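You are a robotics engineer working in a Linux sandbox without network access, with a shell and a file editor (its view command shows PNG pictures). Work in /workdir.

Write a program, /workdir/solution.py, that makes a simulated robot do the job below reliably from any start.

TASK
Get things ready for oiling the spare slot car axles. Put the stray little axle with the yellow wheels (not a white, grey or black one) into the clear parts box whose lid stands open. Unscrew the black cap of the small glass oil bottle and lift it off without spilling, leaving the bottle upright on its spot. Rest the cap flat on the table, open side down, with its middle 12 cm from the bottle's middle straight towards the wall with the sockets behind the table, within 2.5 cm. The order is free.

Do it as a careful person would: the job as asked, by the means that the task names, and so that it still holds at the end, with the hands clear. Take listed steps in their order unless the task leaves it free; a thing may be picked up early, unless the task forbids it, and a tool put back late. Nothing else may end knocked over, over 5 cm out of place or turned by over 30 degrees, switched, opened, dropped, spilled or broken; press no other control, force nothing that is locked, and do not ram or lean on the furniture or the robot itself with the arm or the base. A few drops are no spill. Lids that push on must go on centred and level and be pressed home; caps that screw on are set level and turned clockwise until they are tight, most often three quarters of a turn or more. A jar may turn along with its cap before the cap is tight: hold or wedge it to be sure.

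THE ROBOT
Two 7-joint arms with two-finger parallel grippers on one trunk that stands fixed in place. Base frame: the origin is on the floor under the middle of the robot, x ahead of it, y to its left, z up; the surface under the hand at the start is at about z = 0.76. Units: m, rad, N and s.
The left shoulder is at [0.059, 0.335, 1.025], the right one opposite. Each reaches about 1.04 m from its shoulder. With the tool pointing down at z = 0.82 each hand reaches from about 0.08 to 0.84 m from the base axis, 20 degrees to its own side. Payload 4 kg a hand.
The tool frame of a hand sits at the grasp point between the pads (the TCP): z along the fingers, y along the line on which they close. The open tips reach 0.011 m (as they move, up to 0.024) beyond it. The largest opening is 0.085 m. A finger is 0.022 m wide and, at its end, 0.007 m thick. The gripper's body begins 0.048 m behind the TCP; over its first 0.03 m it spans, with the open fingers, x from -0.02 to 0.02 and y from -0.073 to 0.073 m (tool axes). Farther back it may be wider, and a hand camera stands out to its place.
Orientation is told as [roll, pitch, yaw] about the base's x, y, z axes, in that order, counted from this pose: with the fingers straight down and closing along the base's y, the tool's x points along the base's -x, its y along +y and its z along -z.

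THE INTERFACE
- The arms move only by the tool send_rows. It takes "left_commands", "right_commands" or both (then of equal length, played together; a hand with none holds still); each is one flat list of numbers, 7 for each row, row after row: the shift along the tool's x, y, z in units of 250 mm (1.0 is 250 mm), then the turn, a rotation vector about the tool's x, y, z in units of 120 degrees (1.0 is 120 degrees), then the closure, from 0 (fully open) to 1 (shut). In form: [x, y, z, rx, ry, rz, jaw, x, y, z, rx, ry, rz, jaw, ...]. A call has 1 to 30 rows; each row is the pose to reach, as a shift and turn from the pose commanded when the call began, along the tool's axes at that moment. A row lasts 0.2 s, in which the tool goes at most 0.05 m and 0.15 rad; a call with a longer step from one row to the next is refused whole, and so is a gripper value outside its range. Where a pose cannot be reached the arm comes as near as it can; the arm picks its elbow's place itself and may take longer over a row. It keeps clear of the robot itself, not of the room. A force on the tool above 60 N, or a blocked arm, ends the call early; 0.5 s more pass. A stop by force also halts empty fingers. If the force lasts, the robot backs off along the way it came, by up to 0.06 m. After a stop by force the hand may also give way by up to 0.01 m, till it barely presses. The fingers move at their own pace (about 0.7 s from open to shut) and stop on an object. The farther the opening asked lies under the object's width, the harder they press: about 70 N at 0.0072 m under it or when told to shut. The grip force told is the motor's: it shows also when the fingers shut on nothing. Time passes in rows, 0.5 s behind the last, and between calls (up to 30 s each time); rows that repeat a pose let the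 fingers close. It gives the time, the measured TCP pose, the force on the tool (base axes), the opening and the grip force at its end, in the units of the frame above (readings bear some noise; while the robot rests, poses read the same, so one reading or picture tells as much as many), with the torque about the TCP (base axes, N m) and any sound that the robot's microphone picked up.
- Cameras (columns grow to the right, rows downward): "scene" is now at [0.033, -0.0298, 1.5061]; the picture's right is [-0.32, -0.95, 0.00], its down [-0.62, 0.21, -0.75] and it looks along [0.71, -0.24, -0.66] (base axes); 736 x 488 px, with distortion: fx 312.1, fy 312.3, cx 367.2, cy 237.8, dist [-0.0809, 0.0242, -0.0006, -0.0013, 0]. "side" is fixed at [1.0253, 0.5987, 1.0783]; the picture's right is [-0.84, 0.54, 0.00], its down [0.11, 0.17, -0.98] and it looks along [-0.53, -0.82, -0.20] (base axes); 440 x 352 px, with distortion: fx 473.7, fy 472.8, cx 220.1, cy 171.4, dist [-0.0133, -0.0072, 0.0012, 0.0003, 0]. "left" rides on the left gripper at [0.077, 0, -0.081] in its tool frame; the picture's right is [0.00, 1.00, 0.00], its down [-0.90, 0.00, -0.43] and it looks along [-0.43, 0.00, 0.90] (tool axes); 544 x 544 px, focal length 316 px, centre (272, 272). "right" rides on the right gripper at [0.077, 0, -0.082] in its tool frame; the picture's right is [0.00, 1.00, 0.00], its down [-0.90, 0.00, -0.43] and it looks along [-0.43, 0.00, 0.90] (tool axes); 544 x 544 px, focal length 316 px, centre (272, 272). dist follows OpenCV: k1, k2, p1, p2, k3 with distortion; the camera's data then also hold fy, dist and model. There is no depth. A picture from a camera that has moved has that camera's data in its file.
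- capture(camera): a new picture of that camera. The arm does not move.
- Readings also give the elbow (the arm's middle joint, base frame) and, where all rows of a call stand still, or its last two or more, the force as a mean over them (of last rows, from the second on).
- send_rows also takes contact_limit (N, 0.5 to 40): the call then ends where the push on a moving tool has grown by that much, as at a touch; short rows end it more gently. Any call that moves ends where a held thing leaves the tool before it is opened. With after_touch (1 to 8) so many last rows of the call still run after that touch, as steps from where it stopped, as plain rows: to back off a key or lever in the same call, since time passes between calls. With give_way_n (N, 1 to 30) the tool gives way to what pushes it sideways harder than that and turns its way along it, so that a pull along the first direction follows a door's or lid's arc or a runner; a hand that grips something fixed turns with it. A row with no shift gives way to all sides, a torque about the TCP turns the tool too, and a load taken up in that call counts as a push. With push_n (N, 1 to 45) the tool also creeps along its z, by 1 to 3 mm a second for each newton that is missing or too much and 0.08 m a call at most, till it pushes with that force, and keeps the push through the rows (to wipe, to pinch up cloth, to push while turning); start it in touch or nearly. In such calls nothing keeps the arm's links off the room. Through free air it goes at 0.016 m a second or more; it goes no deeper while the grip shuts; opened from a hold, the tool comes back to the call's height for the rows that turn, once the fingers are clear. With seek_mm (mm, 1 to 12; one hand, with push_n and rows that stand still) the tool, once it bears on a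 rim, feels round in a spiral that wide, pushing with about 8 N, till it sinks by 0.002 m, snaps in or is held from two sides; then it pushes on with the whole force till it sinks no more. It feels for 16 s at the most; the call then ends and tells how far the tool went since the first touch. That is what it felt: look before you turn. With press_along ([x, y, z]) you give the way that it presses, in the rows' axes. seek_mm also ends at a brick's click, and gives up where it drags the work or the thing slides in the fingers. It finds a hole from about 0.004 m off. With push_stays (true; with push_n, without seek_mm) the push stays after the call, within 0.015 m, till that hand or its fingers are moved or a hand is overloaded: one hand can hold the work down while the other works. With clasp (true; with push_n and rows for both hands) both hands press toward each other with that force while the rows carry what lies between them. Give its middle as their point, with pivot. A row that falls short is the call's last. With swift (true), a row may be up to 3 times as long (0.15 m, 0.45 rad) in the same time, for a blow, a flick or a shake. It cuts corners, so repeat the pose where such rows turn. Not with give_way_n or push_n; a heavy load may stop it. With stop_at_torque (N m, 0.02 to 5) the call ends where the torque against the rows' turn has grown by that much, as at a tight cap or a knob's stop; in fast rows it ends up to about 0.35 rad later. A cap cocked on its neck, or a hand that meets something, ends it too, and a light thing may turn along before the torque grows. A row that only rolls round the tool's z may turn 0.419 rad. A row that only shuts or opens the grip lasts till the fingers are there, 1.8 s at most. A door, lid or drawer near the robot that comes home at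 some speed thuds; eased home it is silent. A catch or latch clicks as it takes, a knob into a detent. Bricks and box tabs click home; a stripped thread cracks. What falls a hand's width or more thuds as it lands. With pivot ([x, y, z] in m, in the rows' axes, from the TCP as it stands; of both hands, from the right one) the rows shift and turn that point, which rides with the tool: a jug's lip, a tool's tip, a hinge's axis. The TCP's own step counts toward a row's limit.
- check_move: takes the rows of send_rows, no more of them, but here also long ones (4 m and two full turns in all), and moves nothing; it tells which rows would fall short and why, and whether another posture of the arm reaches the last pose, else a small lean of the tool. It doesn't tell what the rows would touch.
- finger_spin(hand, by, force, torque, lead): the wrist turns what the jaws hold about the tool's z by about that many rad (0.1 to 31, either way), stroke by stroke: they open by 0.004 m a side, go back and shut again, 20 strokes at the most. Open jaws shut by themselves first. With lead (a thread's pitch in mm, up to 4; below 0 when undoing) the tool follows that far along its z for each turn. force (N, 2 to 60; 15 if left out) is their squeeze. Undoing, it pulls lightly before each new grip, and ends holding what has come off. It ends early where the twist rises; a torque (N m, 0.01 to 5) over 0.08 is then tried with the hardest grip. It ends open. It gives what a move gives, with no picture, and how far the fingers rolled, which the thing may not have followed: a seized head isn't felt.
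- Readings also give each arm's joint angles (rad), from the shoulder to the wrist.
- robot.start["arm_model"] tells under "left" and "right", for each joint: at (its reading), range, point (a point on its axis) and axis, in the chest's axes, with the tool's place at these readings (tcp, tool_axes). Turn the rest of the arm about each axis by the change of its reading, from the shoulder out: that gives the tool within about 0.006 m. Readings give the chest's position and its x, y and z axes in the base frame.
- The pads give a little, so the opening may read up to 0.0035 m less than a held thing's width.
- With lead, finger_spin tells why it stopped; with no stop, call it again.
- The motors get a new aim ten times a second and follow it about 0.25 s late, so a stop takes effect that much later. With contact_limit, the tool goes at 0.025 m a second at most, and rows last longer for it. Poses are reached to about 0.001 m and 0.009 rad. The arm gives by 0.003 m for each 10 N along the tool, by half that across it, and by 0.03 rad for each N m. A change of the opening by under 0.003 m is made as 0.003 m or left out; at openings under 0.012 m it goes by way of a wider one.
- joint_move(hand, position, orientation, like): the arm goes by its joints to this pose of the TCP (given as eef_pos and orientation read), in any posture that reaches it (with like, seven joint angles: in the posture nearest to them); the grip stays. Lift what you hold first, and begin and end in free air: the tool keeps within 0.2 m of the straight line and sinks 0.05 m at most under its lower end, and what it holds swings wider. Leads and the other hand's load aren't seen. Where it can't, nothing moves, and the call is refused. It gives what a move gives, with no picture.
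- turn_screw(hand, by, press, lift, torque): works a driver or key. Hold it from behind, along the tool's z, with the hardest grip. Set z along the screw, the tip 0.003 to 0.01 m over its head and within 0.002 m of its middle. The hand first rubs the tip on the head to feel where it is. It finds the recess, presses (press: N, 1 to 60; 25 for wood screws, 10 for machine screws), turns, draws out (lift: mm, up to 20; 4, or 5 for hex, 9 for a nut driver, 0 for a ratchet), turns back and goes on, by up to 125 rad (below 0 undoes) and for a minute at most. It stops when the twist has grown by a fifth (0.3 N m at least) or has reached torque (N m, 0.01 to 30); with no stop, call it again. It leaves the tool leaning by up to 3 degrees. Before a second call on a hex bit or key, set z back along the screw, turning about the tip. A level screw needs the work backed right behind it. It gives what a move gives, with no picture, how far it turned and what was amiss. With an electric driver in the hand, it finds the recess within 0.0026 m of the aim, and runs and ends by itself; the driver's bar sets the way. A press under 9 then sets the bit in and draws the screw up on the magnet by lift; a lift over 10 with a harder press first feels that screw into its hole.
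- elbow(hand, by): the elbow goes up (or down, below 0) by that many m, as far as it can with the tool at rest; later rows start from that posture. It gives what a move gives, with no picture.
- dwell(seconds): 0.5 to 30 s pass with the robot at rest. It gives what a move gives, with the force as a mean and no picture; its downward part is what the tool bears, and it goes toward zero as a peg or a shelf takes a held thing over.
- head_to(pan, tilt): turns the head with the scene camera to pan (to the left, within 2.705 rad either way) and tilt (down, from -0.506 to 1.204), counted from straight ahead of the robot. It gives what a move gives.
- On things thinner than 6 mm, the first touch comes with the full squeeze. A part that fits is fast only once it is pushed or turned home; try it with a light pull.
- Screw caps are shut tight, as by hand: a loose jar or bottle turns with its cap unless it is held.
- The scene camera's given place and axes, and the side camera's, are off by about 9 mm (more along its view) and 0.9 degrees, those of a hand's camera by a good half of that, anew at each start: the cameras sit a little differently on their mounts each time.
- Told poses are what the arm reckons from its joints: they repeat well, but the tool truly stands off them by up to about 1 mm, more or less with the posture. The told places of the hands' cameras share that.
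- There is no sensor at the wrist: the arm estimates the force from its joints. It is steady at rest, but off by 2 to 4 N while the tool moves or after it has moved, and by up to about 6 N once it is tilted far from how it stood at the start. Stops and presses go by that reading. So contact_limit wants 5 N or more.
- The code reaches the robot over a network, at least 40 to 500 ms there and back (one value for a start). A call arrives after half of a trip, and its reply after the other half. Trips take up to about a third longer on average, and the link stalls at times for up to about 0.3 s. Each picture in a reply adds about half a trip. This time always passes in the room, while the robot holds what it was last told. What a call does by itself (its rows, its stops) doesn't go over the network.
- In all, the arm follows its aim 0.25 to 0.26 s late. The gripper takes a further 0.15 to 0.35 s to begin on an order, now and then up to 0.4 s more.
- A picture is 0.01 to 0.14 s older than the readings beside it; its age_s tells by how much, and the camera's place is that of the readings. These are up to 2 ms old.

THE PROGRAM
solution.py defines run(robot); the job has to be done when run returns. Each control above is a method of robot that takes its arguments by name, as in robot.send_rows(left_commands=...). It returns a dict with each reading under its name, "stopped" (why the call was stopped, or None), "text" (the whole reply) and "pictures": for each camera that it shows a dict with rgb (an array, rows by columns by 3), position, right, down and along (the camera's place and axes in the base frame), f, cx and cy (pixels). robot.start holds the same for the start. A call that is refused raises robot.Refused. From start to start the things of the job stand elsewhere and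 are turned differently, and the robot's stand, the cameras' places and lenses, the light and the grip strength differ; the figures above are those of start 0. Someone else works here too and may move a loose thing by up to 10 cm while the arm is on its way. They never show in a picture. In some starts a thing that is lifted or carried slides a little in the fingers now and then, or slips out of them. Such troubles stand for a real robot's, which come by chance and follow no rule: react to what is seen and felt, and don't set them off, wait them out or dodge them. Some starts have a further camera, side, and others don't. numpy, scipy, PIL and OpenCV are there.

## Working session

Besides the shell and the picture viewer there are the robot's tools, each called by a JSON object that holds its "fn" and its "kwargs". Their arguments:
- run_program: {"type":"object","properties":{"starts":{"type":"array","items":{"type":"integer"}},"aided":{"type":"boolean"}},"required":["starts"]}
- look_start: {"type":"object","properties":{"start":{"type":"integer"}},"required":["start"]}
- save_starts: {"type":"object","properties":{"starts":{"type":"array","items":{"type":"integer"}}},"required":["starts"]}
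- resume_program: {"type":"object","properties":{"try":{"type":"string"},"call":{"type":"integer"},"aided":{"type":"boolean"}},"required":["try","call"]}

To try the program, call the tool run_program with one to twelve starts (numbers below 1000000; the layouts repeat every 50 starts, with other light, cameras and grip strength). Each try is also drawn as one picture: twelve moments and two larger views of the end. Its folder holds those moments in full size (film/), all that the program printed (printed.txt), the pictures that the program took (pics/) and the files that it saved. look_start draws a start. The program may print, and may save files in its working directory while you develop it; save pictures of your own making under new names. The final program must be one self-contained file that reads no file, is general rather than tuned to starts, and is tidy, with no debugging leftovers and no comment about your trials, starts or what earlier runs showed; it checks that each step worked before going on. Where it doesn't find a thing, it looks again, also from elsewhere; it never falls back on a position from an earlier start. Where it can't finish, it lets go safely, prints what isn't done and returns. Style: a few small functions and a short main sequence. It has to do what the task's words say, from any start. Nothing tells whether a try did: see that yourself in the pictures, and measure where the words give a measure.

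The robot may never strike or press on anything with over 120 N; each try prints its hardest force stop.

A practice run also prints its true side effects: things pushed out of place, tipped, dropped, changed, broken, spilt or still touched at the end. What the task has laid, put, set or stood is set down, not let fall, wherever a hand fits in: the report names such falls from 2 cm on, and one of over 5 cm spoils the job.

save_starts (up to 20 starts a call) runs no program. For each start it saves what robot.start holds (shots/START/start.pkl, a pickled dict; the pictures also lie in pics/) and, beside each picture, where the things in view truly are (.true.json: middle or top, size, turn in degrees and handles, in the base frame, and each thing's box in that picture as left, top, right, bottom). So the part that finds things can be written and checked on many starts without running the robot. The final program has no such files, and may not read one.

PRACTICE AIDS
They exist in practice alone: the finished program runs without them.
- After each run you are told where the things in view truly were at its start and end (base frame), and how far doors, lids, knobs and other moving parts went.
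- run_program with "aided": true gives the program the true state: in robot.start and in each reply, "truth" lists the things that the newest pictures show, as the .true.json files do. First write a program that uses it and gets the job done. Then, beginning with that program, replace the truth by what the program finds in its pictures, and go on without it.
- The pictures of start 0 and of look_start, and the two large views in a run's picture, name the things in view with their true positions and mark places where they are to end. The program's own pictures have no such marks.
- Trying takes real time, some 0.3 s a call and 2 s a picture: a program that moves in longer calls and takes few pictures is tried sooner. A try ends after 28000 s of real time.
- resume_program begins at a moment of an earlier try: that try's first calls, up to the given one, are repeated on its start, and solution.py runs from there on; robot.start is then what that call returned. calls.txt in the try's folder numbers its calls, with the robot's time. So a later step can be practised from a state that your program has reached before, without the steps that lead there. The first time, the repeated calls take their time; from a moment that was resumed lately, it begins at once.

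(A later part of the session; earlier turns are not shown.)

View /workdir/dev/m.png

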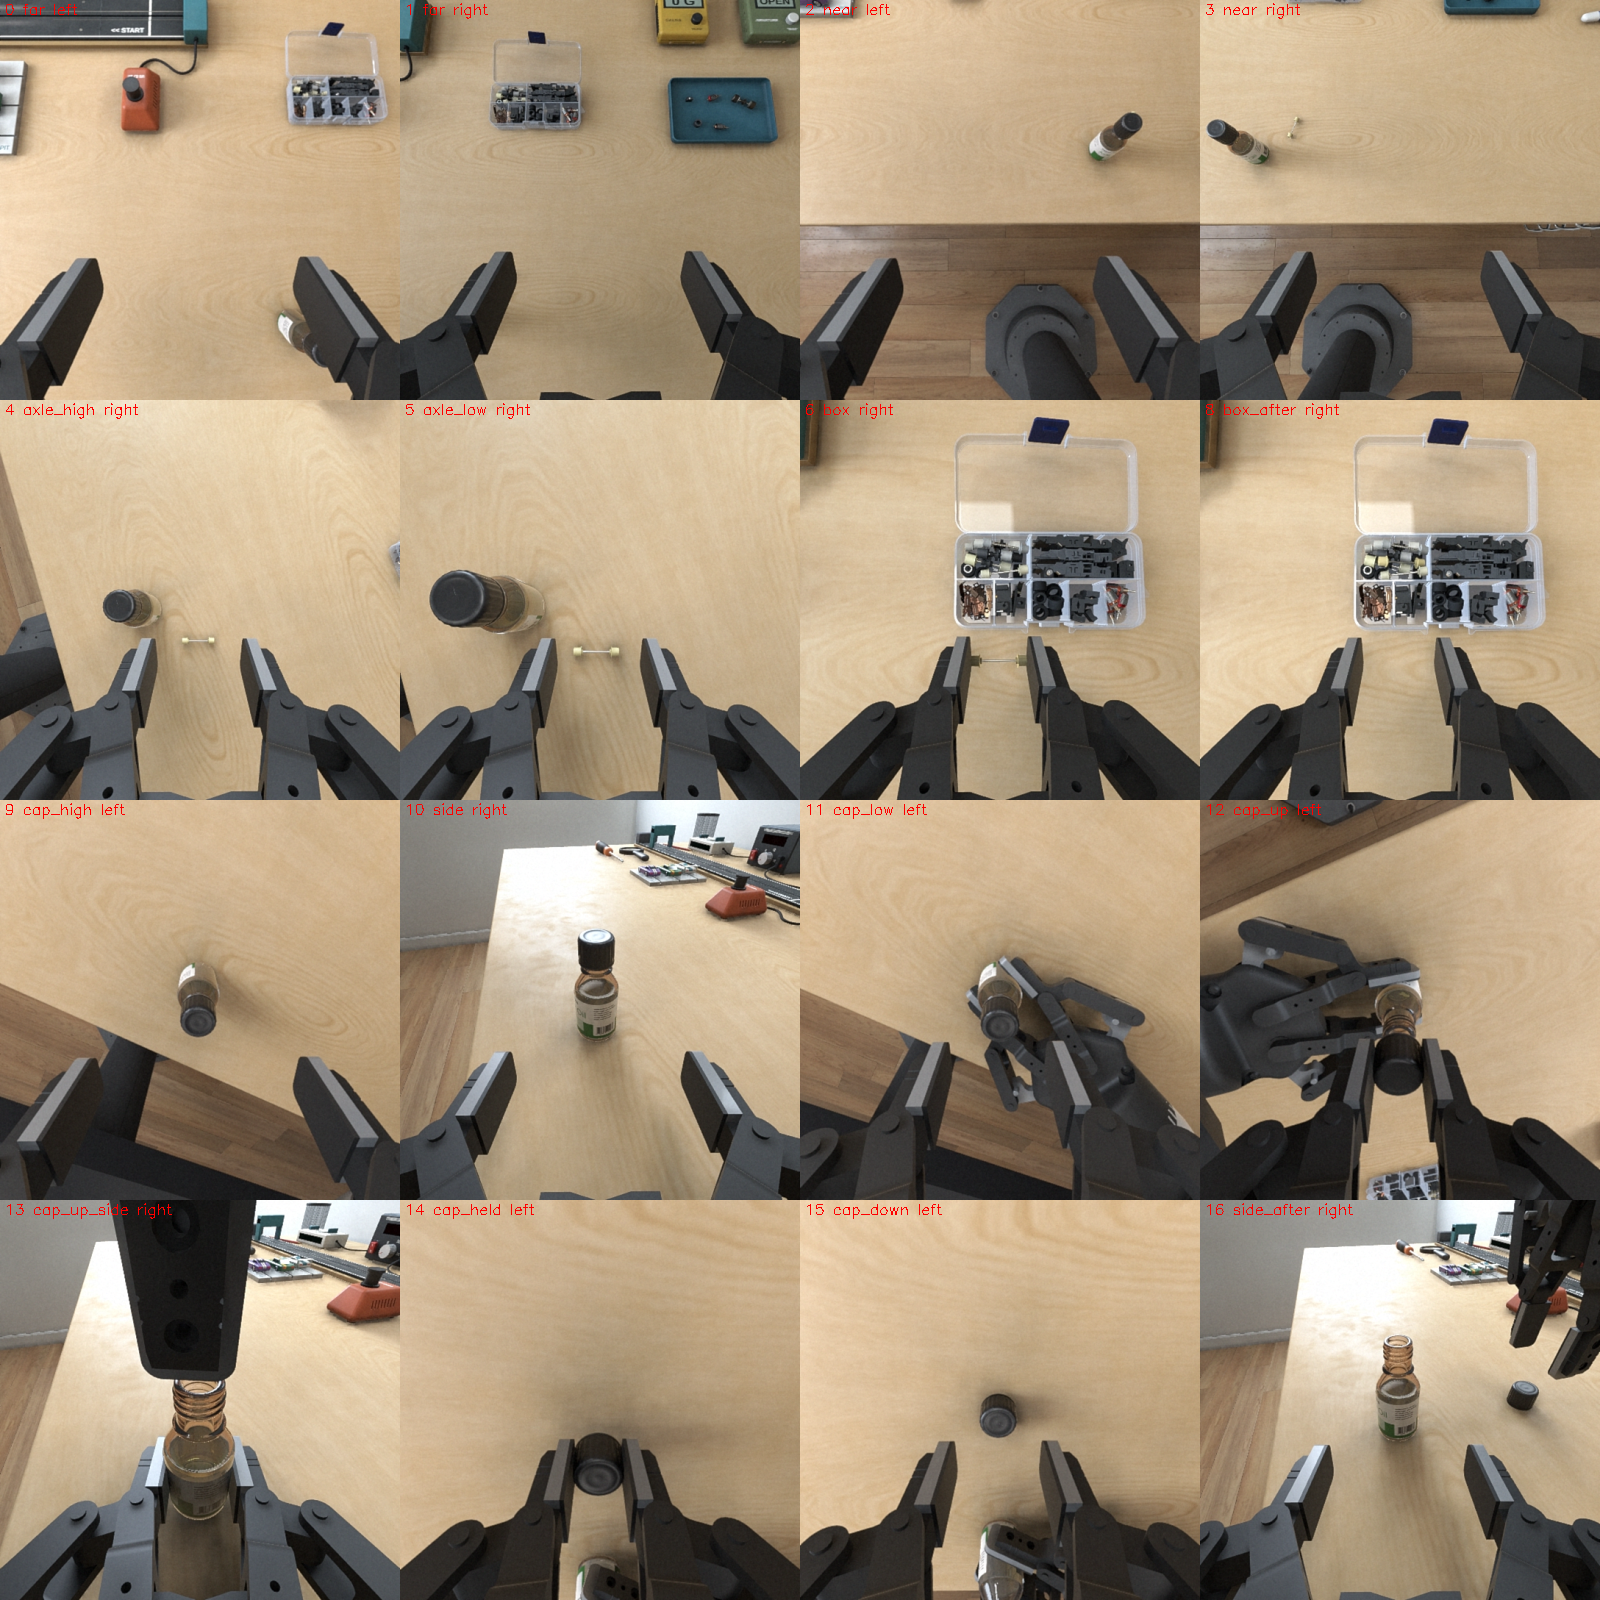

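```bash
cd /workdir; cat > dev/t1.py <<'E'
import pickle,glob,sys,numpy as np,cv2
rows=[]
for f in sorted(glob.glob('runs/007_start*/log.pkl')):
    L=pickle.load(open(f,'rb')); col=[]
    for tag,r,k in (('near',30,21),('axle_low',60,45)):
        best=None
        for e in L:
            if e['tag']!=tag: continue
            p=e['pic']; a=np.array([t for t in e['truth'] if t['name']=='front axle'][0]['centre'])-p['position']
            u,v=272+p['f']*a@p['right']/(a@p['along']),272+p['f']*a@p['down']/(a@p['along'])
            if best is None or abs(u-272)<abs(best[0]-272): best=(int(u),int(v),p['rgb'])
        u,v,im=best
        s=cv2.GaussianBlur(im.astype(np.float32),(0,0),1.2); bg=cv2.medianBlur(im,k).astype(np.float32)
        d=np.log(s+5)-np.log(cv2.GaussianBlur(bg,(0,0),3)+5)
        c=lambda x:cv2.resize(x[v-r:v+r,u-r:u+r],(150,150),interpolation=cv2.INTER_CUBIC)
        g=lambda x:np.repeat(np.clip(128+x,0,255).astype(np.uint8)[...,None],3,2)
        col+=[c(im[...,::-1]),c(g((d[...,1]-d[...,0])*1200)),c(g((d[...,1]-d[...,2])*600)),c(g((2*d[...,1]-d[...,0]*1.6-d[...,2]*.4)*800))]
    rows.append(np.hstack(col))
cv2.imwrite('dev/m.png',np.vstack(rows))
E
python3 dev/t1.py
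```

```text
(no output)
```

View /workdir/dev/m.png

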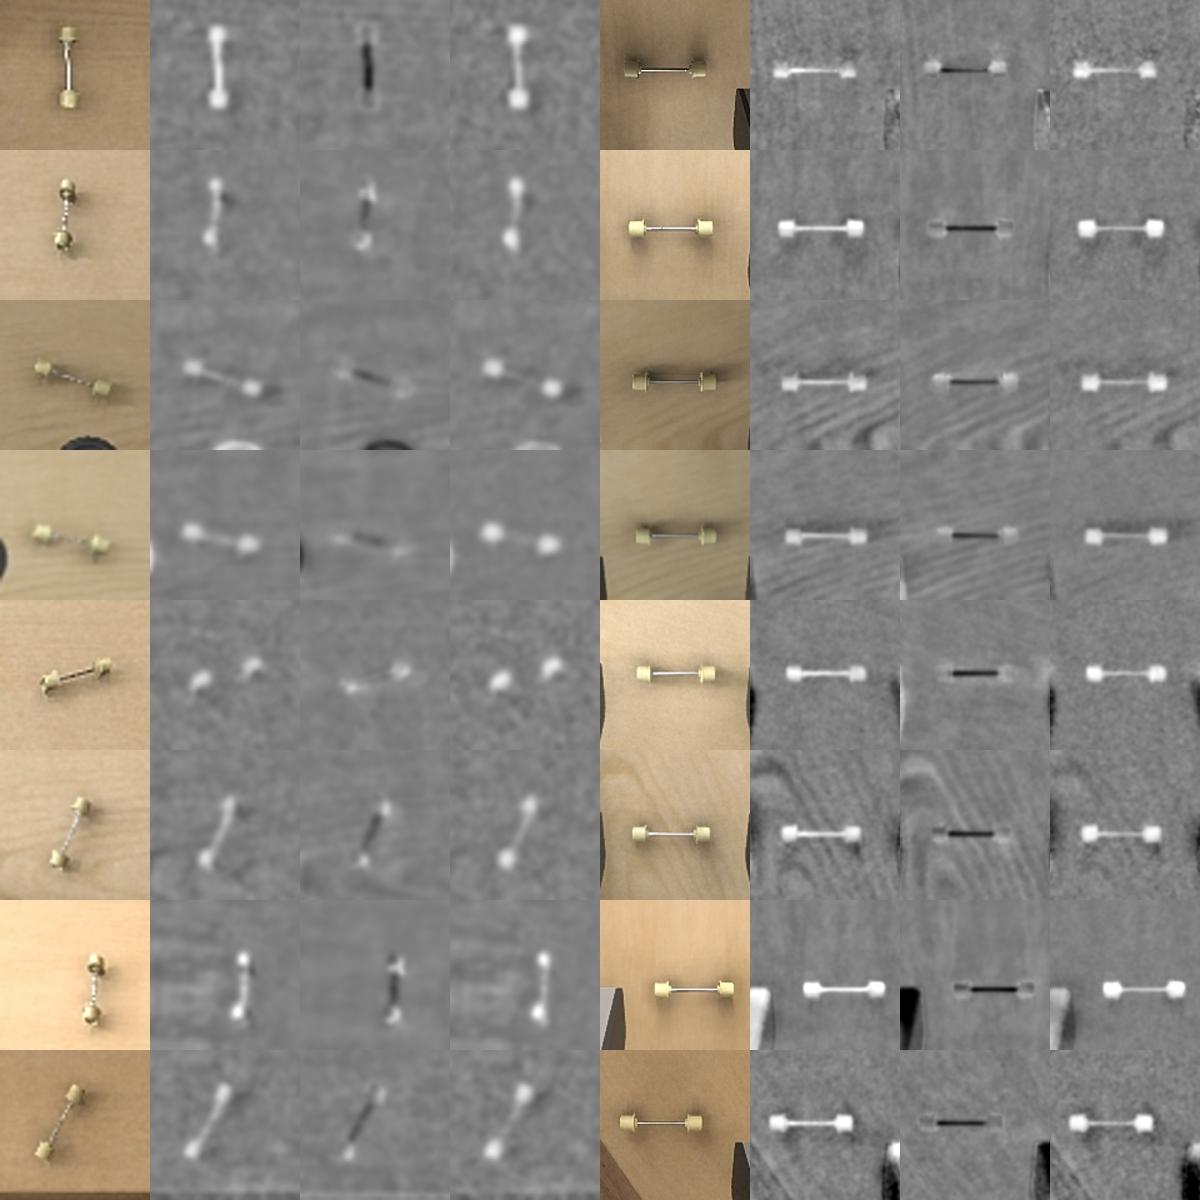

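```bash
cd /workdir; cat > dev/head.py <<'E'
"""Put the stray yellow axle into the open parts box, unscrew the oil bottle's cap and rest it behind the bottle."""
from itertools import combinations, product

import cv2
import numpy as np
from scipy import ndimage
from scipy.spatial.transform import Rotation

# Lengths are in metres and angles in degrees.
TABLE = 0.76
UP = np.array([0.0, 0.0, 1.0])

AXLE_LENGTH, WHEEL_SPACING, WHEEL_RADIUS = 0.032, 0.026, 0.004
BOX_DEPTH, BOX_LENGTH, BOX_HEIGHT = 0.063, 0.129, 0.021
LATCH_DISTANCE, LATCH_HEIGHT = 0.101, 0.025
AXLE_COMPARTMENT = np.array([0.015, 0.034, 0.0])
BOTTLE_RADIUS, BOTTLE_HEIGHT = 0.016, 0.08
CAP_RADIUS, CAP_HEIGHT, CAP_SEAT = 0.012, 0.018, 0.065


class Trouble(Exception):
    """A step did not work."""


def unit(angle):
    return np.array([np.cos(np.radians(angle)), np.sin(np.radians(angle)), 0.0])


def bearing(vector):
    return np.degrees(np.arctan2(vector[1], vector[0]))


def wrap(angle, period=360):
    return (angle + period / 2) % period - period / 2


def turned(points, angle):
    return Rotation.from_euler("z", angle, degrees=True).apply(points)


def at_height(point, z):
    return np.array([point[0], point[1], z])


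def apart(a, b):
    return np.hypot(a[0] - b[0], a[1] - b[1])


def tool_axes(orientation):
    return Rotation.from_euler("xyz", orientation).as_matrix() @ np.diag([-1.0, 1.0, -1.0])


def aim(heading, tilt):
    """Tool axes with the camera's side facing `heading` and the fingers tilted that way from straight down."""
    return tool_axes(np.radians([0, tilt, heading + 180]))

E
cat > dev/vision.py <<'E'

# ---------------------------------------------------------------- seeing

class View:
    """A hand camera's picture, with its geometry and its colours relative to the table's wood."""

    def __init__(self, picture, shift):
        self.origin = np.array(picture["position"]) + shift
        self.axes = np.array([picture["right"], picture["down"], picture["along"]])
        self.focal, self.centre = picture["f"], np.array([picture["cx"], picture["cy"]])
        rgb = cv2.GaussianBlur(picture["rgb"].astype(np.float32), (0, 0), 1.0) + 8
        warmth = rgb[..., 0] - rgb[..., 2]
        wood = np.median(rgb[rgb[..., 0] + warmth >= np.median(rgb[..., 0] + warmth)], axis=0)
        red, green, blue = np.log(rgb / wood).transpose(2, 0, 1)
        self.light = np.exp(red)
        self.cool = blue - red
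        self.yellow = green - 0.7 * red - 0.3 * blue
        self.woodiness = (rgb[..., 0] + 2 * warmth) / (3 * wood[0] - 2 * wood[2])

    def pixels(self, points):
        local = (points - self.origin) @ self.axes.T
        return self.centre + self.focal * local[..., :2] / np.maximum(local[..., 2:], 1e-3)

    def point(self, pixel, z):
        ray = np.r_[(pixel - self.centre) / self.focal, 1] @ self.axes
        return self.origin + ray * (z - self.origin[2]) / ray[2]

    def values(self, channel, points):
        return sample(channel, self.pixels(points))

    def blobs(self, mask, z, smallest, largest):
        """Places, taken at height z, of the patches of a mask whose diameter lies between the limits."""
        mask = cv2.morphologyEx(mask.astype(np.uint8), cv2.MORPH_OPEN, np.ones((5, 5)))
        _, _, stats, middles = cv2.connectedComponentsWithStats(mask)
        for area, middle in zip(stats[1:, cv2.CC_STAT_AREA], middles[1:]):
            place = self.point(middle, z)
            if smallest < np.sqrt(4 * area / np.pi) * ((place - self.origin) @ self.axes[2]) / self.focal < largest:
                yield place

    def contrast(self, channel, corners):
        """The step of a channel from inside to outside, all round the outline of a convex body."""
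        hull = cv2.convexHull(self.pixels(corners).astype(np.float32))[:, 0]
        hull = np.vstack([hull, hull[:1]])
        length = np.r_[0, np.cumsum(np.linalg.norm(np.diff(hull, axis=0), axis=1))]
        along = np.linspace(0, length[-1], 80, endpoint=False)
        edge = np.stack([np.interp(along, length, column) for column in hull.T], axis=1)
        outward = (np.roll(edge, -1, axis=0) - np.roll(edge, 1, axis=0))[:, ::-1] * [1, -1]
        outward *= 2.5 / (np.linalg.norm(outward, axis=1, keepdims=True) + 1e-9)
        return sample(channel, edge + outward) - sample(channel, edge - outward)


def sample(channel, pixels):
    return ndimage.map_coordinates(channel, [pixels[..., 1], pixels[..., 0]], order=1, mode="nearest")


def level_grid(middle, half, cell):
    ticks = np.arange(-half, half + cell / 2, cell)
    return middle + np.stack(np.meshgrid(ticks, ticks, [0.0], indexing="ij"), axis=-1)[:, :, 0]


def climb(score, guess, spans, rounds=5):
    """The parameters near a guess with the highest score, by ever finer grids."""
    grid = np.array(list(product(np.linspace(-1, 1, 5), repeat=len(guess)))) * spans
    for k in range(rounds):
        guess = max(guess + grid / 2.2 ** k, key=score)
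    return guess


def camera_shift(view, tcp, axes):
    """How far the camera sits off its told place, in tool axes, from the outlines of the wide open pads."""
    edges = [([0.011, 0.0440, 0.011], [0.011, 0.0485, 0.011], [0.7, 0, 0.7]),
             ([0.008, 0.0425, 0.011], [-0.007, 0.0425, 0.011], [0, -1, 0]),
             ([-0.011, 0.0425, 0.006], [-0.011, 0.0425, -0.022], [0, -1, 0]),
             ([0.011, 0.0500, 0.009], [0.011, 0.0500, 0.003], [0, 1, 0])]
    outline = np.array([point * [1, side, 1] for a, b, _ in edges for point in np.linspace(a, b, 6) for side in (1, -1)])
    outward = np.array([np.multiply(way, [1, side, 1]) for *_, way in edges for _ in range(6) for side in (1, -1)])
    shift = np.zeros(3)
    for span, width in ((0.016, 0.0016), (0.004, 0.0008), (0.001, 0.0005)):
        shifts = shift + np.array(list(product(np.linspace(-span, span, 17), repeat=3)))
        outside, inside = (view.values(view.woodiness, tcp + (outline + step * outward - shifts[:, None]) @ axes.T)
                           for step in (width, -width))
        shift = shifts[np.argmax((outside - inside).sum(axis=1))]
    return shift


def find_table_edge(view):
    """A point on the table's front edge and the bearing straight across the table, or None."""
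    grid = level_grid(at_height(view.origin, TABLE), 0.26, 0.002)
    light = np.log(view.values(view.light, grid))
    on_wood = ndimage.minimum_filter(view.values(view.cool, grid) < 0.2, 9)
    step = ndimage.gaussian_filter(light, 1.5, order=(1, 0)) * on_wood
    points = grid[step.argmax(axis=0), np.arange(len(grid))][step.max(axis=0) > 0.04]
    lines = [points[np.abs((points - a) @ unit(bearing(b - a) + 90)) < 0.003] for a, b in combinations(points[::8], 2)]
    line = max(lines, key=len, default=[])
    if len(line) < 50:
        return None
    return line.mean(axis=0), -np.degrees(np.arctan(np.polyfit(line[:, 1], line[:, 0], 1)[0]))


def yellow_spots(yellow, grid):
    """Places and strengths of the wheel-sized peaks of a yellowness map with 1 mm cells."""
    smooth = ndimage.gaussian_filter(yellow, 1.5)
    ring = [np.roll(smooth, np.round(9 * unit(a)[:2]).astype(int), axis=(0, 1)) for a in range(0, 360, 45)]
    strength = smooth - np.sort(ring, axis=0)[-3]
    for i, j in np.argwhere((smooth == ndimage.maximum_filter(smooth, 9)) & (strength > 0.018)):
        near = np.s_[max(i - 6, 0):i + 7, max(j - 6, 0):j + 7]
        weight = np.clip(smooth[near] - smooth[i, j] + 0.6 * strength[i, j], 0, 0.3 * strength[i, j])
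        yield np.tensordot(weight, grid[near]) / weight.sum(), strength[i, j]


def find_axle(view, middle, half):
    """Place and direction of a pair of yellow wheels that lies on the bare table near `middle`, or None."""
    grid = level_grid(at_height(middle, TABLE + WHEEL_RADIUS), half, 0.001)
    bare = ((np.abs(view.cool) < 0.3) & (np.abs(view.yellow) < 0.05) & (view.light > 0.4)).astype(np.float32)
    around = np.array([radius * unit(a) for radius in (0.009, 0.014) for a in range(0, 360, 20)])
    wheels = [(place, strength) for place, strength in yellow_spots(view.values(view.yellow, grid), grid)
              if view.values(view.light, place[None]) > 0.35 and view.values(view.cool, place[None]) < 0.3
              and view.values(bare, place + around).mean() > 0.5]
    pairs = [(min(p, q) - 5 * abs(apart(a, b) - WHEEL_SPACING), (a + b) / 2, bearing(b - a))
             for (a, p), (b, q) in combinations(wheels, 2) if abs(apart(a, b) - WHEEL_SPACING) < 0.003]
    return max(pairs, key=lambda pair: pair[0])[1:] if pairs else None


def find_box(view):
    """Place of the open box and the bearing of its lid, which lies folded back and ends in a blue latch; or None."""
    corners = np.array(list(product([-0.5, 0.5], [-0.5, 0.5], [0, 1]))) * [BOX_DEPTH, BOX_LENGTH, BOX_HEIGHT]
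    inside = level_grid(0.8 * UP, 0.4, 0.1).reshape(-1, 3) * [BOX_DEPTH, BOX_LENGTH, BOX_HEIGHT]
    warm = -np.clip(view.cool, 0, 0.4)

    def filled(middle, angle):
        tray, lid = (view.values(view.woodiness, middle + turned(inside + [x, 0, 0], angle)) for x in (0, BOX_DEPTH))
        return np.percentile(lid, 20) - np.percentile(tray, 80)

    def outline(pose):
        return view.contrast(warm, at_height(pose, TABLE) + turned(corners, pose[2])).mean()

    found = []
    for latch in view.blobs((view.cool > 0.8) & (view.light < 0.3), TABLE + LATCH_HEIGHT, 0.008, 0.028):
        middle, angle = max(((at_height(latch, TABLE) - LATCH_DISTANCE * unit(a), a) for a in range(-180, 180, 3)),
                            key=lambda pose: filled(*pose))
        if filled(middle, angle) > 0.25:
            found.append(climb(outline, np.r_[middle[:2], angle], [0.008, 0.008, 4]))
    pose = max(found, key=outline, default=None)
    return (at_height(pose, TABLE), pose[2]) if found and outline(pose) > 0.08 else None


def cylinder(radius, height):
    return np.array([radius * unit(a) + z * UP for a in range(0, 360, 15) for z in (-height / 2, height / 2)])


def find_cap(view, seat):
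    """Place on the table under a black cap that stands level, its rim `seat` above the table; or None."""
    z = TABLE + seat + CAP_HEIGHT / 2
    shape = cylinder(CAP_RADIUS, CAP_HEIGHT - 0.002)

    def outline(place):
        return view.contrast(view.woodiness, at_height(place, z) + shape)

    dark = (view.woodiness < 0.35) & (view.cool > 0.2) & (view.cool < 0.9)
    found = [climb(lambda place: outline(place).mean(), blob[:2], 0.006) for blob in view.blobs(dark, z, 0.016, 0.042)]
    place = max(found, key=lambda place: np.percentile(outline(place), 35), default=None)
    return at_height(place, TABLE) if found and np.percentile(outline(place), 35) > 0.2 else None

E
cat > dev/t2.py <<'E'
import pickle,glob,sys,time
exec(open('dev/head.py').read()+open('dev/vision.py').read())
np.set_printoptions(precision=1,suppress=True,linewidth=200)
def T(e,n):
    c=[t for t in e['truth'] if t['name']==n]; return c[0] if c else None
for f in sorted(glob.glob(sys.argv[1]+'/log.pkl')):
    L=pickle.load(open(f,'rb')); sh={}; out=[]
    for e in L:
        if e['tag']=='far':
            sh[e['hand']]=camera_shift(View(e['pic'],0),e['p'],e['R'])
    print(f,{k:v*1000 for k,v in sh.items()})
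    for e in L:
        v=View(e['pic'],e['R']@sh[e['hand']]); tag=e['tag']; n=tag+e['hand'][0].upper()
        if tag in('near','axle_high','axle_low'):
            r=find_axle(v,v.origin+[.1*(tag=='near'),0,0],.3); t=T(e,'front axle')
            out.append(f"{n} ax "+('-' if r is None else f"{(r[0]-t['centre'])[:2]*1000} {wrap(r[1]-t['yaw'],180):.0f}"))
        if tag in('far','box','box_after'):
            r=find_box(v); t=T(e,'parts box')
            out.append(f"{n} bx "+('-' if r is None else f"{(r[0]-t['centre']-[.001,.003,0])[:2]*1000} {r[1]:.1f}"))
        if tag in('near','cap_high','side','cap_low','cap_down'):
            r=find_cap(v,0 if tag=='cap_down' else CAP_SEAT); t=T(e,'lid')
            out.append(f"{n} cap "+('-' if r is None else f"{(r-t['centre'])[:2]*1000}"))
        if tag=='near':
            r=find_table_edge(v); out.append('edge '+('-' if r is None else f"{r[0][0]:.3f} {r[1]:.1f}"))
    for k in (' ax',' bx',' cap','edge'): print('   ',' | '.join(o for o in out if k in o))
E
time python3 dev/t2.py 'runs/007_*'
```

```text
runs/007_start11/log.pkl {'left': array([-1.6,  4.1,  0.8]), 'right': array([-1.5,  6.4,  2. ])}
    nearL ax [ 2.6 -0.2] -1 | nearR ax [3.8 1.1] -1 | axle_highL ax [ 1.1 -1.4] -1 | axle_lowL ax [ 0.1 -1.7] -0
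    farL bx [ 3.2 -0.6] 0.5 | farR bx [4.4 0.6] -1.0 | boxL bx - | box_afterL bx -
    nearL cap [ 1.7 -0.1] | nearR cap - | cap_highL cap [1.3 0. ] | sideR cap - | cap_lowL cap - | cap_downL cap [ 2.3 -1.5]
    edge 0.393 0.1 | edge 0.392 -0.8
runs/007_start17/log.pkl {'left': array([ 7.8, -6.9, -3. ]), 'right': array([-1.4,  0.2,  9.6])}
    nearL ax [-2.1  3.3] 0 | nearR ax [2.9 3.2] -0 | axle_highR ax [-2.5  3.8] 0 | axle_lowR ax [-1.7  3.8] 0
    farL bx [2.1 0.2] 1.4 | farR bx [3.  2.5] -0.2 | boxR bx [1.5 0.4] 0.0 | box_afterR bx [1.3 0.2] 0.4
    nearL cap [-1.5  2.5] | nearR cap [2.3 2.2] | cap_highL cap [0.2 1. ] | sideR cap - | cap_lowL cap - | cap_downL cap [1.6 0.7]
    edge 0.489 0.0 | edge 0.492 0.0
runs/007_start18/log.pkl {'left': array([0.1, 1.1, 7.4]), 'right': array([-4.6, -4.4, -2.8])}
    nearL ax [1.7 1.3] 0 | nearR ax - | axle_highL ax [ 1.1 -0.2] -0 | axle_lowL ax [-57.5   8.3] 18
    farL bx [2.7 2.2] -0.3 | farR bx [-0.5  3.6] -0.4 | boxL bx - | box_afterL bx -
    nearL cap [1.1 1.4] | nearR cap - | cap_highL cap [2.4 1.5] | sideR cap - | cap_lowL cap - | cap_downL cap [ 3.1 -0.9]
    edge 0.393 -0.3 | edge 0.391 0.2
runs/007_start2/log.pkl {'left': array([5.5, 0.8, 1.1]), 'right': array([-4.9, -1.4, 12.2])}
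    nearL ax [1.7 1.5] 1 | nearR ax [1.4 0.6] 0 | axle_highL ax [ 0.8 -0.6] 0 | axle_lowL ax [ 1.1 -0.9] 1
    farL bx [3.3 1.7] 0.7 | farR bx - | boxL bx [ 2.1 -0.6] 0.4 | box_afterL bx [ 2.3 -0.6] 0.3
    nearL cap [0.6 0.9] | nearR cap - | cap_highL cap [2.1 0.7] | sideR cap - | cap_lowL cap - | cap_downL cap [ 2.6 -0.6]
    edge 0.492 -0.0 | edge 0.492 -0.3
runs/007_start26/log.pkl {'left': array([-0.2,  0.5, -1.5]), 'right': array([ 1.1, -0.2, -0.2])}
    nearL ax [ 1.6 -0.4] 0 | nearR ax [-2.1  2.4] -1 | axle_highR ax [1.3 1.1] -0 | axle_lowR ax [1.5 1. ] -0
    farL bx [ 3.6 -0.6] 0.5 | farR bx [0.6 3. ] -0.6 | boxR bx [2.7 0.3] 0.5 | box_afterR bx [2.7 0.2] 0.2
    nearL cap [ 0.9 -0.8] | nearR cap - | cap_highL cap [2.1 0.3] | sideR cap - | cap_lowL cap - | cap_downL cap [ 2.  -0.6]
    edge 0.492 -0.3 | edge 0.491 0.1
runs/007_start28/log.pkl {'left': array([-3.5,  0.8, 15.6]), 'right': array([5.2, 0.2, 0.9])}
    nearL ax - | nearR ax [3.  4.2] 0 | axle_highR ax [-1.6  3. ] 0 | axle_lowR ax [-1.2  2.4] 0
    farL bx [4.5 1.6] 0.3 | farR bx [3.9 3.7] -0.2 | boxR bx [1.4 3. ] 0.4 | box_afterR bx [1.6 2.8] -0.1
    nearL cap [2.2 2.1] | nearR cap [2.  2.7] | cap_highL cap [1.6 1. ] | sideR cap - | cap_lowL cap - | cap_downL cap [ 2.5 -0.7]
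    edge 0.443 -0.3 | edge 0.443 0.0
runs/007_start39/log.pkl {'left': array([-3.6,  2.9,  2.4]), 'right': array([ 5.9, -5.9,  3.6])}
    nearL ax [ 0.2 -0.4] -0 | nearR ax [ 2.8 -0.8] 1 | axle_highR ax [2.  1.7] 0 | axle_lowR ax [1.7 2. ] 1
    farL bx [ 2.4 -0.7] 0.1 | farR bx [ 4.5 -1. ] -0.4 | boxR bx [ 1.9 -0.7] -0.1 | box_afterR bx [ 2.3 -0.5] 0.2
    nearL cap [-0.1 -0.1] | nearR cap - | cap_highL cap - | sideR cap - | cap_lowL cap -
    edge 0.491 -0.1 | edge 0.493 -0.1
runs/007_start7/log.pkl {'left': array([ 6.2, -2.8, -2.5]), 'right': array([0.8, 4.9, 1.9])}
    nearL ax [1.3 0.9] -6 | nearR ax [3.8 2. ] 1 | axle_highR ax [0.1 4. ] -0 | axle_lowR ax [0.4 3.8] 0
    farL bx [2.2 2.1] 0.1 | farR bx [6.5 4.1] -0.9 | boxR bx -
    nearL cap [0.9 1.1] | nearR cap -
    edge 0.442 -0.3 | edge 0.444 -0.2
real	0m8.844s
user	0m8.733s
sys	0m0.299s
```

```bash
cd /workdir; cat > dev/t3.py <<'E'
import pickle,glob,sys,time
exec(open('dev/head.py').read()+open('dev/vision.py').read())
ims=[]
for f in ('runs/007_start2','runs/007_start17'):
    L=pickle.load(open(f+'/log.pkl','rb'))
    e=L[1]
    sh=camera_shift(View(e['pic'],0),e['p'],e['R']); v=View(e['pic'],e['R']@sh)
    for s in (-1,1):
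        c=v.pixels(e['p']+e['R']@[0,s*.046,-.01]).astype(int)-[70,80]
        im=cv2.resize(e['pic']['rgb'][c[1]:c[1]+160,c[0]:c[0]+140,::-1],None,fx=3,fy=3,interpolation=cv2.INTER_CUBIC)
        C=np.array(list(product([-.011,.011],[s*.0425,s*.05],[-.0265,.011])))
        P=(v.pixels(e['p']+C@e['R'].T)-c+.5)*3-.5
        for i,j in combinations(range(8),2):
            if bin(i^j).count('1')==1: cv2.line(im,tuple((P[i]*8).astype(int)),tuple((P[j]*8).astype(int)),(0,0,255),1,cv2.LINE_AA,3)
        ims.append(im)
cv2.imwrite('dev/m.png',np.hstack(ims))
E
python3 dev/t3.py
```

```text
(no output)
```

View /workdir/dev/m.png

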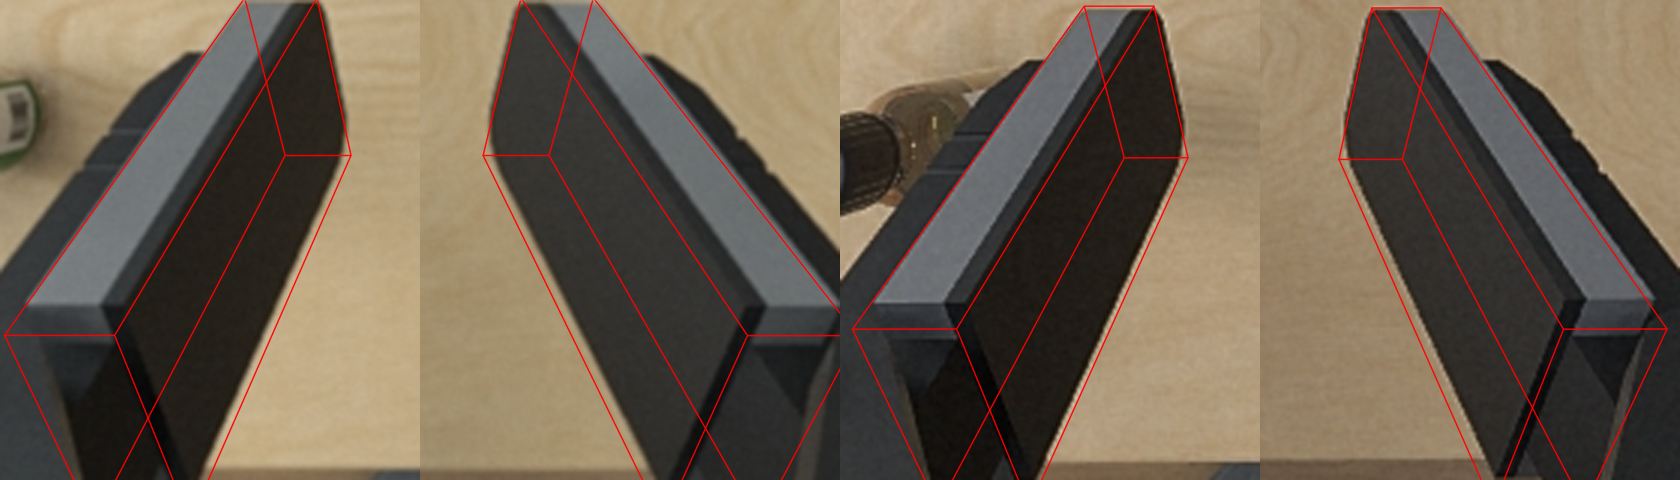

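```bash
cd /workdir; cat > dev/t4.py <<'E'
import pickle,glob,sys,time
exec(open('dev/head.py').read()+open('dev/vision.py').read())
from scipy.optimize import least_squares
np.set_printoptions(precision=2,suppress=True,linewidth=200)
def T(e,n):
    c=[t for t in e['truth'] if t['name']==n]; return c[0] if c else None
edges = [([0.011, 0.0440, 0.011], [0.011, 0.0485, 0.011], [0, 0, 1]),
             ([0.007, 0.0425, 0.011], [-0.006, 0.0425, 0.011], [0, -1, 0]),
             ([-0.011, 0.0425, 0.005], [-0.011, 0.0425, -0.022], [0, -1, 0]),
             ([0.011, 0.0500, 0.008], [0.011, 0.0500, 0.004], [0, 1, 0])]
P=[];W=[];D=[];K=[]
for k,(a,b,w) in enumerate(edges):
    for s in (1,-1):
        for p in np.linspace(a,b,6): P.append(p*[1,s,1]);W.append(np.multiply(w,[1,s,1]));D.append(np.subtract(b,a)*[1,s,1]);K.append(k)
P,W,D,K=map(np.array,(P,W,D,K))
cams=[]
for f in sorted(glob.glob(sys.argv[1]+'/log.pkl')):
    L=pickle.load(open(f,'rb'))
    for e in L[:2]:
        sh=camera_shift(View(e['pic'],0),e['p'],e['R']); v=View(e['pic'],e['R']@sh)
        px=v.pixels(e['p']+P@e['R'].T); t=v.pixels(e['p']+(P+D*.1)@e['R'].T)-px; n=t[:,::-1]*[1,-1]; n/=np.linalg.norm(n,axis=1)[:,None]
        n*=np.sign(((v.pixels(e['p']+(P+W*.001)@e['R'].T)-px)*n).sum(1))[:,None]
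        st=np.arange(-7,7,.1); prof=sample(v.woodiness,px[:,None]+n[:,None]*st[:,None])
        q=px+n*st[ndimage.gaussian_filter1d(prof,8,order=1).argmax(1)][:,None]
        obs=[]
        for o in L:
            if o['hand']!=e['hand']: continue
            u=View(o['pic'],o['R']@sh); r=None
            if o['tag'] in('near','axle_high','axle_low'):
                r=find_axle(u,u.origin,.3); tr=np.array(T(o,'front axle')['centre']); r=r and r[0]
            if o['tag'] in('cap_high','cap_down'):
                r=find_cap(u,0 if o['tag']=='cap_down' else CAP_SEAT); tr=np.array(T(o,'lid')['centre'])
            if r is not None and apart(r,tr)<.01: obs.append((o,u.pixels(at_height(r,tr[2])),tr))
        cams.append((e,q,n,obs))
def proj(e,c,X):
    p=e['pic']; A=np.array([p['right'],p['down'],p['along']]); l=(X-p['position']-e['R']@c[:3])@A.T@Rotation.from_rotvec(c[3:]).as_matrix()
    return 272+p['f']*l[...,:2]/l[...,2:],l[...,2]
def res(x):
    r=[]
    for (e,q,n,obs),c in zip(cams,x[4:].reshape(-1,6)):
        r+=[((proj(e,c,e['p']+(P+W*x[:4][K][:,None])@e['R'].T)[0]-q)*n).sum(1)/.7,c[:3]/.005,c[3:]/.008]
        for o,px,tr in obs:
            u,d=proj(o,c,tr); r.append((u-px)*d/316/.0007)
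    return np.concatenate(r)
s=least_squares(res,np.zeros(4+6*len(cams)),loss='soft_l1',x_scale=.001)
print(s.x[:4]*1000, np.std(s.fun)); c=s.x[4:].reshape(-1,6)*1000; print(c.mean(0),c.std(0))
E
time python3 dev/t4.py 'runs/007_*'
```

```text
[-3.53 -0.15 -0.14 -1.01] 0.6888570777924141
[-0.82 -0.35  1.88  0.52  2.77  0.94] [3.99 3.36 5.46 4.45 6.07 4.44]
real	0m7.924s
user	0m10.161s
sys	0m0.303s
```

```bash
cd /workdir; python3 - <<'E'
s=open('dev/vision.py').read()
a=s.index('    edges = [('); b=s.index('    outline = np.array([point')
s=s[:a]+'''    edges = [([0.011, 0.0440, 0.0075], [0.011, 0.0480, 0.0075], [0.7, 0, 0.7]),
             ([0.007, 0.0426, 0.011], [-0.006, 0.0426, 0.011], [0, -1, 0]),
             ([-0.011, 0.0426, 0.005], [-0.011, 0.0426, -0.022], [0, -1, 0]),
             ([0.011, 0.0490, 0.006], [0.011, 0.0490, 0.001], [0, 1, 0])]
'''+s[b:]
a=s.index('def find_axle'); b=s.index('def find_box')
s=s[:a]+'''def find_axle(view, middle, half):
    """Place and direction of a pair of yellow wheels that lies on the bare table near `middle`, or None."""
    grid = level_grid(at_height(middle, TABLE + WHEEL_RADIUS), half, 0.001)
    bare = ((np.abs(view.cool) < 0.25) & (np.abs(view.yellow) < 0.04) & (view.light > 0.4)).astype(np.float32)
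    wheel = ((view.cool < 0.25) & (view.yellow < 0.2) & (view.light > 0.35)).astype(np.float32)
    around = np.array([unit(a) for a in range(0, 360, 10)]) * [0.024, 0.011, 0]
    spots = [spot for spot in yellow_spots(view.values(view.yellow, grid), grid) if view.values(wheel, spot[0][None]) > 0.5]
    pairs = []
    for (a, strength_a), (b, strength_b) in combinations(spots, 2):
        misfit = abs(apart(a, b) - WHEEL_SPACING)
        if misfit < 0.003:
            place, direction = (a + b) / 2, bearing(b - a)
            free = view.values(bare, place + turned(around, direction)).mean()
            if free > 0.55:
                pairs.append((min(strength_a, strength_b, 0.06) * free ** 2 - 5 * misfit, place, direction))
    return max(pairs, key=lambda pair: pair[0])[1:] if pairs else None


'''+s[b:]
s=s.replace('def find_box(view):','def find_box(view, *expected):')
a=s.index('    found = []\n    for latch'); b=s.index('    pose = max(found, key=outline')
s=s[:a]+'''    latches = view.blobs((view.cool > 0.8) & (view.light < 0.3), TABLE + LATCH_HEIGHT, 0.008, 0.028)
    guesses = [max(((at_height(latch, TABLE) - LATCH_DISTANCE * unit(a), a) for a in range(-180, 180, 3)),
                   key=lambda guess: filled(*guess)) for latch in latches]
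    found = [climb(outline, np.r_[middle[:2], angle], [0.008, 0.008, 4])
             for middle, angle in [*guesses, *expected] if filled(middle, angle) > 0.2]
'''+s[b:]
a=s.index('    dark = (view.wood')
s=s[:a]+'''    grid = level_grid(view.point(view.centre, z), 0.25, 0.002)
    core, surround = (ndimage.gaussian_filter(view.values(view.woodiness, grid), sigma) for sigma in (3, 9))
    dip = surround - core
    guesses = grid[(dip == ndimage.maximum_filter(dip, 7)) & (dip > 0.15) & (core < 0.45)]
    found = [climb(lambda place: outline(place).mean(), guess[:2], 0.007) for guess in guesses]
    place = max(found, key=lambda place: np.percentile(outline(place), 35), default=None)
    return at_height(place, TABLE) if found and np.percentile(outline(place), 35) > 0.3 else None

'''
open('dev/vision.py','w').write(s)
t=open('dev/t2.py').read()
t=t.replace("r=find_box(v); t=T(e,'parts box')","t=T(e,'parts box'); r=find_box(v,*([] if tag=='far' else [(at_height(t['centre'],TABLE)+[.005,0,0],1)]))")
open('dev/t2.py','w').write(t)
E
python3 dev/t2.py 'runs/007_*' | grep -v edge
```

```text
runs/007_start11/log.pkl {'left': array([-3. ,  3.9, -0.1]), 'right': array([-2.9,  6.6,  1. ])}
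    nearL ax [1.  0.1] -1 | nearR ax [2.1 0.9] -1 | axle_highL ax [1.5 0.3] -1 | axle_lowL ax [0.5 0.2] -0
    farL bx [ 1.5 -0.3] 0.5 | farR bx [2.7 0.4] -1.0 | boxL bx [-0.2  0.8] -1.1 | box_afterL bx [-0.8  1. ] 0.1
    nearL cap [0.1 0.2] | nearR cap - | cap_highL cap - | sideR cap [ 0.3 -2.2] | cap_lowL cap - | cap_downL cap [ 0.5 -1.3]
runs/007_start17/log.pkl {'left': array([ 6.1, -6.9, -4. ]), 'right': array([-2.9,  0.1,  8.6])}
    nearL ax [-4.1  3.4] 0 | nearR ax [1.1 3.3] -0 | axle_highR ax [-2.7  2. ] 0 | axle_lowR ax [-1.9  1.9] 0
    farL bx [0.  0.3] 1.3 | farR bx [1.1 2.6] -0.2 | boxR bx [-0.4  3. ] 0.0 | box_afterR bx [-0.5  3.3] 0.2
    nearL cap [-3.5  2.6] | nearR cap [0.4 2.3] | cap_highL cap - | sideR cap [-1.4  1.4] | cap_lowL cap - | cap_downL cap [-0.6  0.7]
runs/007_start18/log.pkl {'left': array([-1.2,  1. ,  6.1]), 'right': array([-6.1, -4.6, -3.5])}
    nearL ax [-0.   1.4] 0 | nearR ax - | axle_highL ax [-0.6  0.5] -0 | axle_lowL ax [-0.9  0. ] -0
    farL bx [0.9 2.2] -0.4 | farR bx [-2.2  3.6] -0.4 | boxL bx [ 0.4 -1. ] -0.9 | box_afterL bx [-0.2 -1.3] -0.1
    nearL cap - | nearR cap - | cap_highL cap - | sideR cap [-0. -1.] | cap_lowL cap - | cap_downL cap [ 1.  -0.6]
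runs/007_start2/log.pkl {'left': array([4. , 0.6, 0.1]), 'right': array([-6.2, -1.4, 11.2])}
    nearL ax [-0.1  1.6] 1 | nearR ax [-0.2  0.6] 0 | axle_highL ax [-1. -0.] 0 | axle_lowL ax [-0.9 -0.3] 1
    farL bx [1.5 1.8] 0.7 | farR bx - | boxL bx [ 0.2 -0.5] 0.5 | box_afterL bx [ 0.6 -0.4] 0.3
    nearL cap [-1.2  1.1] | nearR cap - | cap_highL cap - | sideR cap [0.7 1.3] | cap_lowL cap - | cap_downL cap [ 0.6 -0.5]
runs/007_start26/log.pkl {'left': array([-1.6,  0.4, -2.6]), 'right': array([-0.4, -0.5, -1.2])}
    nearL ax [-0.1 -0.3] 0 | nearR ax [-4.   2.7] -1 | axle_highR ax [-0.5  0.8] -0 | axle_lowR ax [-0.3  0.7] -0
    farL bx [ 1.9 -0.5] 0.6 | farR bx [-1.2  3.2] -0.7 | boxR bx [0.8 0.5] 0.5 | box_afterR bx [0.7 0.4] 0.3
    nearL cap [-0.8 -0.7] | nearR cap - | cap_highL cap - | sideR cap [-0. -0.] | cap_lowL cap - | cap_downL cap [ 0.1 -0.7]
runs/007_start28/log.pkl {'left': array([-5.1,  0.5, 14.8]), 'right': array([3.6, 0. , 0. ])}
    nearL ax - | nearR ax [1.  4.3] 0 | axle_highR ax [-2.4  1.3] 0 | axle_lowR ax [-2.   0.8] 0
    farL bx [2.6 2. ] 0.3 | farR bx [2.  3.9] -0.2 | boxR bx [-0.5  3.2] 0.4 | box_afterR bx [-0.3  3.1] -0.1
    nearL cap [0.2 2.4] | nearR cap [0.1 2.7] | cap_highL cap - | sideR cap [-2.3  0.2] | cap_lowL cap - | cap_downL cap [ 0.5 -0.5]
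runs/007_start39/log.pkl {'left': array([-5.1,  3. ,  1.3]), 'right': array([ 4.4, -5.8,  2.5])}
    nearL ax [-1.7 -0.5] -0 | nearR ax [ 1.  -0.9] 1 | axle_highR ax [ 2.1 -0.2] 0 | axle_lowR ax [1.9 0.1] 1
    farL bx [ 0.6 -0.9] 0.2 | farR bx [ 2.7 -1.1] -0.4 | boxR bx [ 0.  -0.8] -0.0 | box_afterR bx [ 0.4 -0.6] 0.1
    nearL cap [-2.  -0.2] | nearR cap - | cap_highL cap - | sideR cap [ 0.8 -1.1] | cap_lowL cap -
runs/007_start7/log.pkl {'left': array([ 4.6, -2.8, -3.6]), 'right': array([-0.5,  4.9,  0.6])}
    nearL ax [-0.6  0.9] -6 | nearR ax [2.1 2.1] 1 | axle_highR ax [-0.7  2.4] -0 | axle_lowR ax [-0.5  2.1] 1
    farL bx [0.2 2.1] 0.1 | farR bx [5.1 4.3] -0.9 | boxR bx -
    nearL cap [-1.1  1.1] | nearR cap -
```

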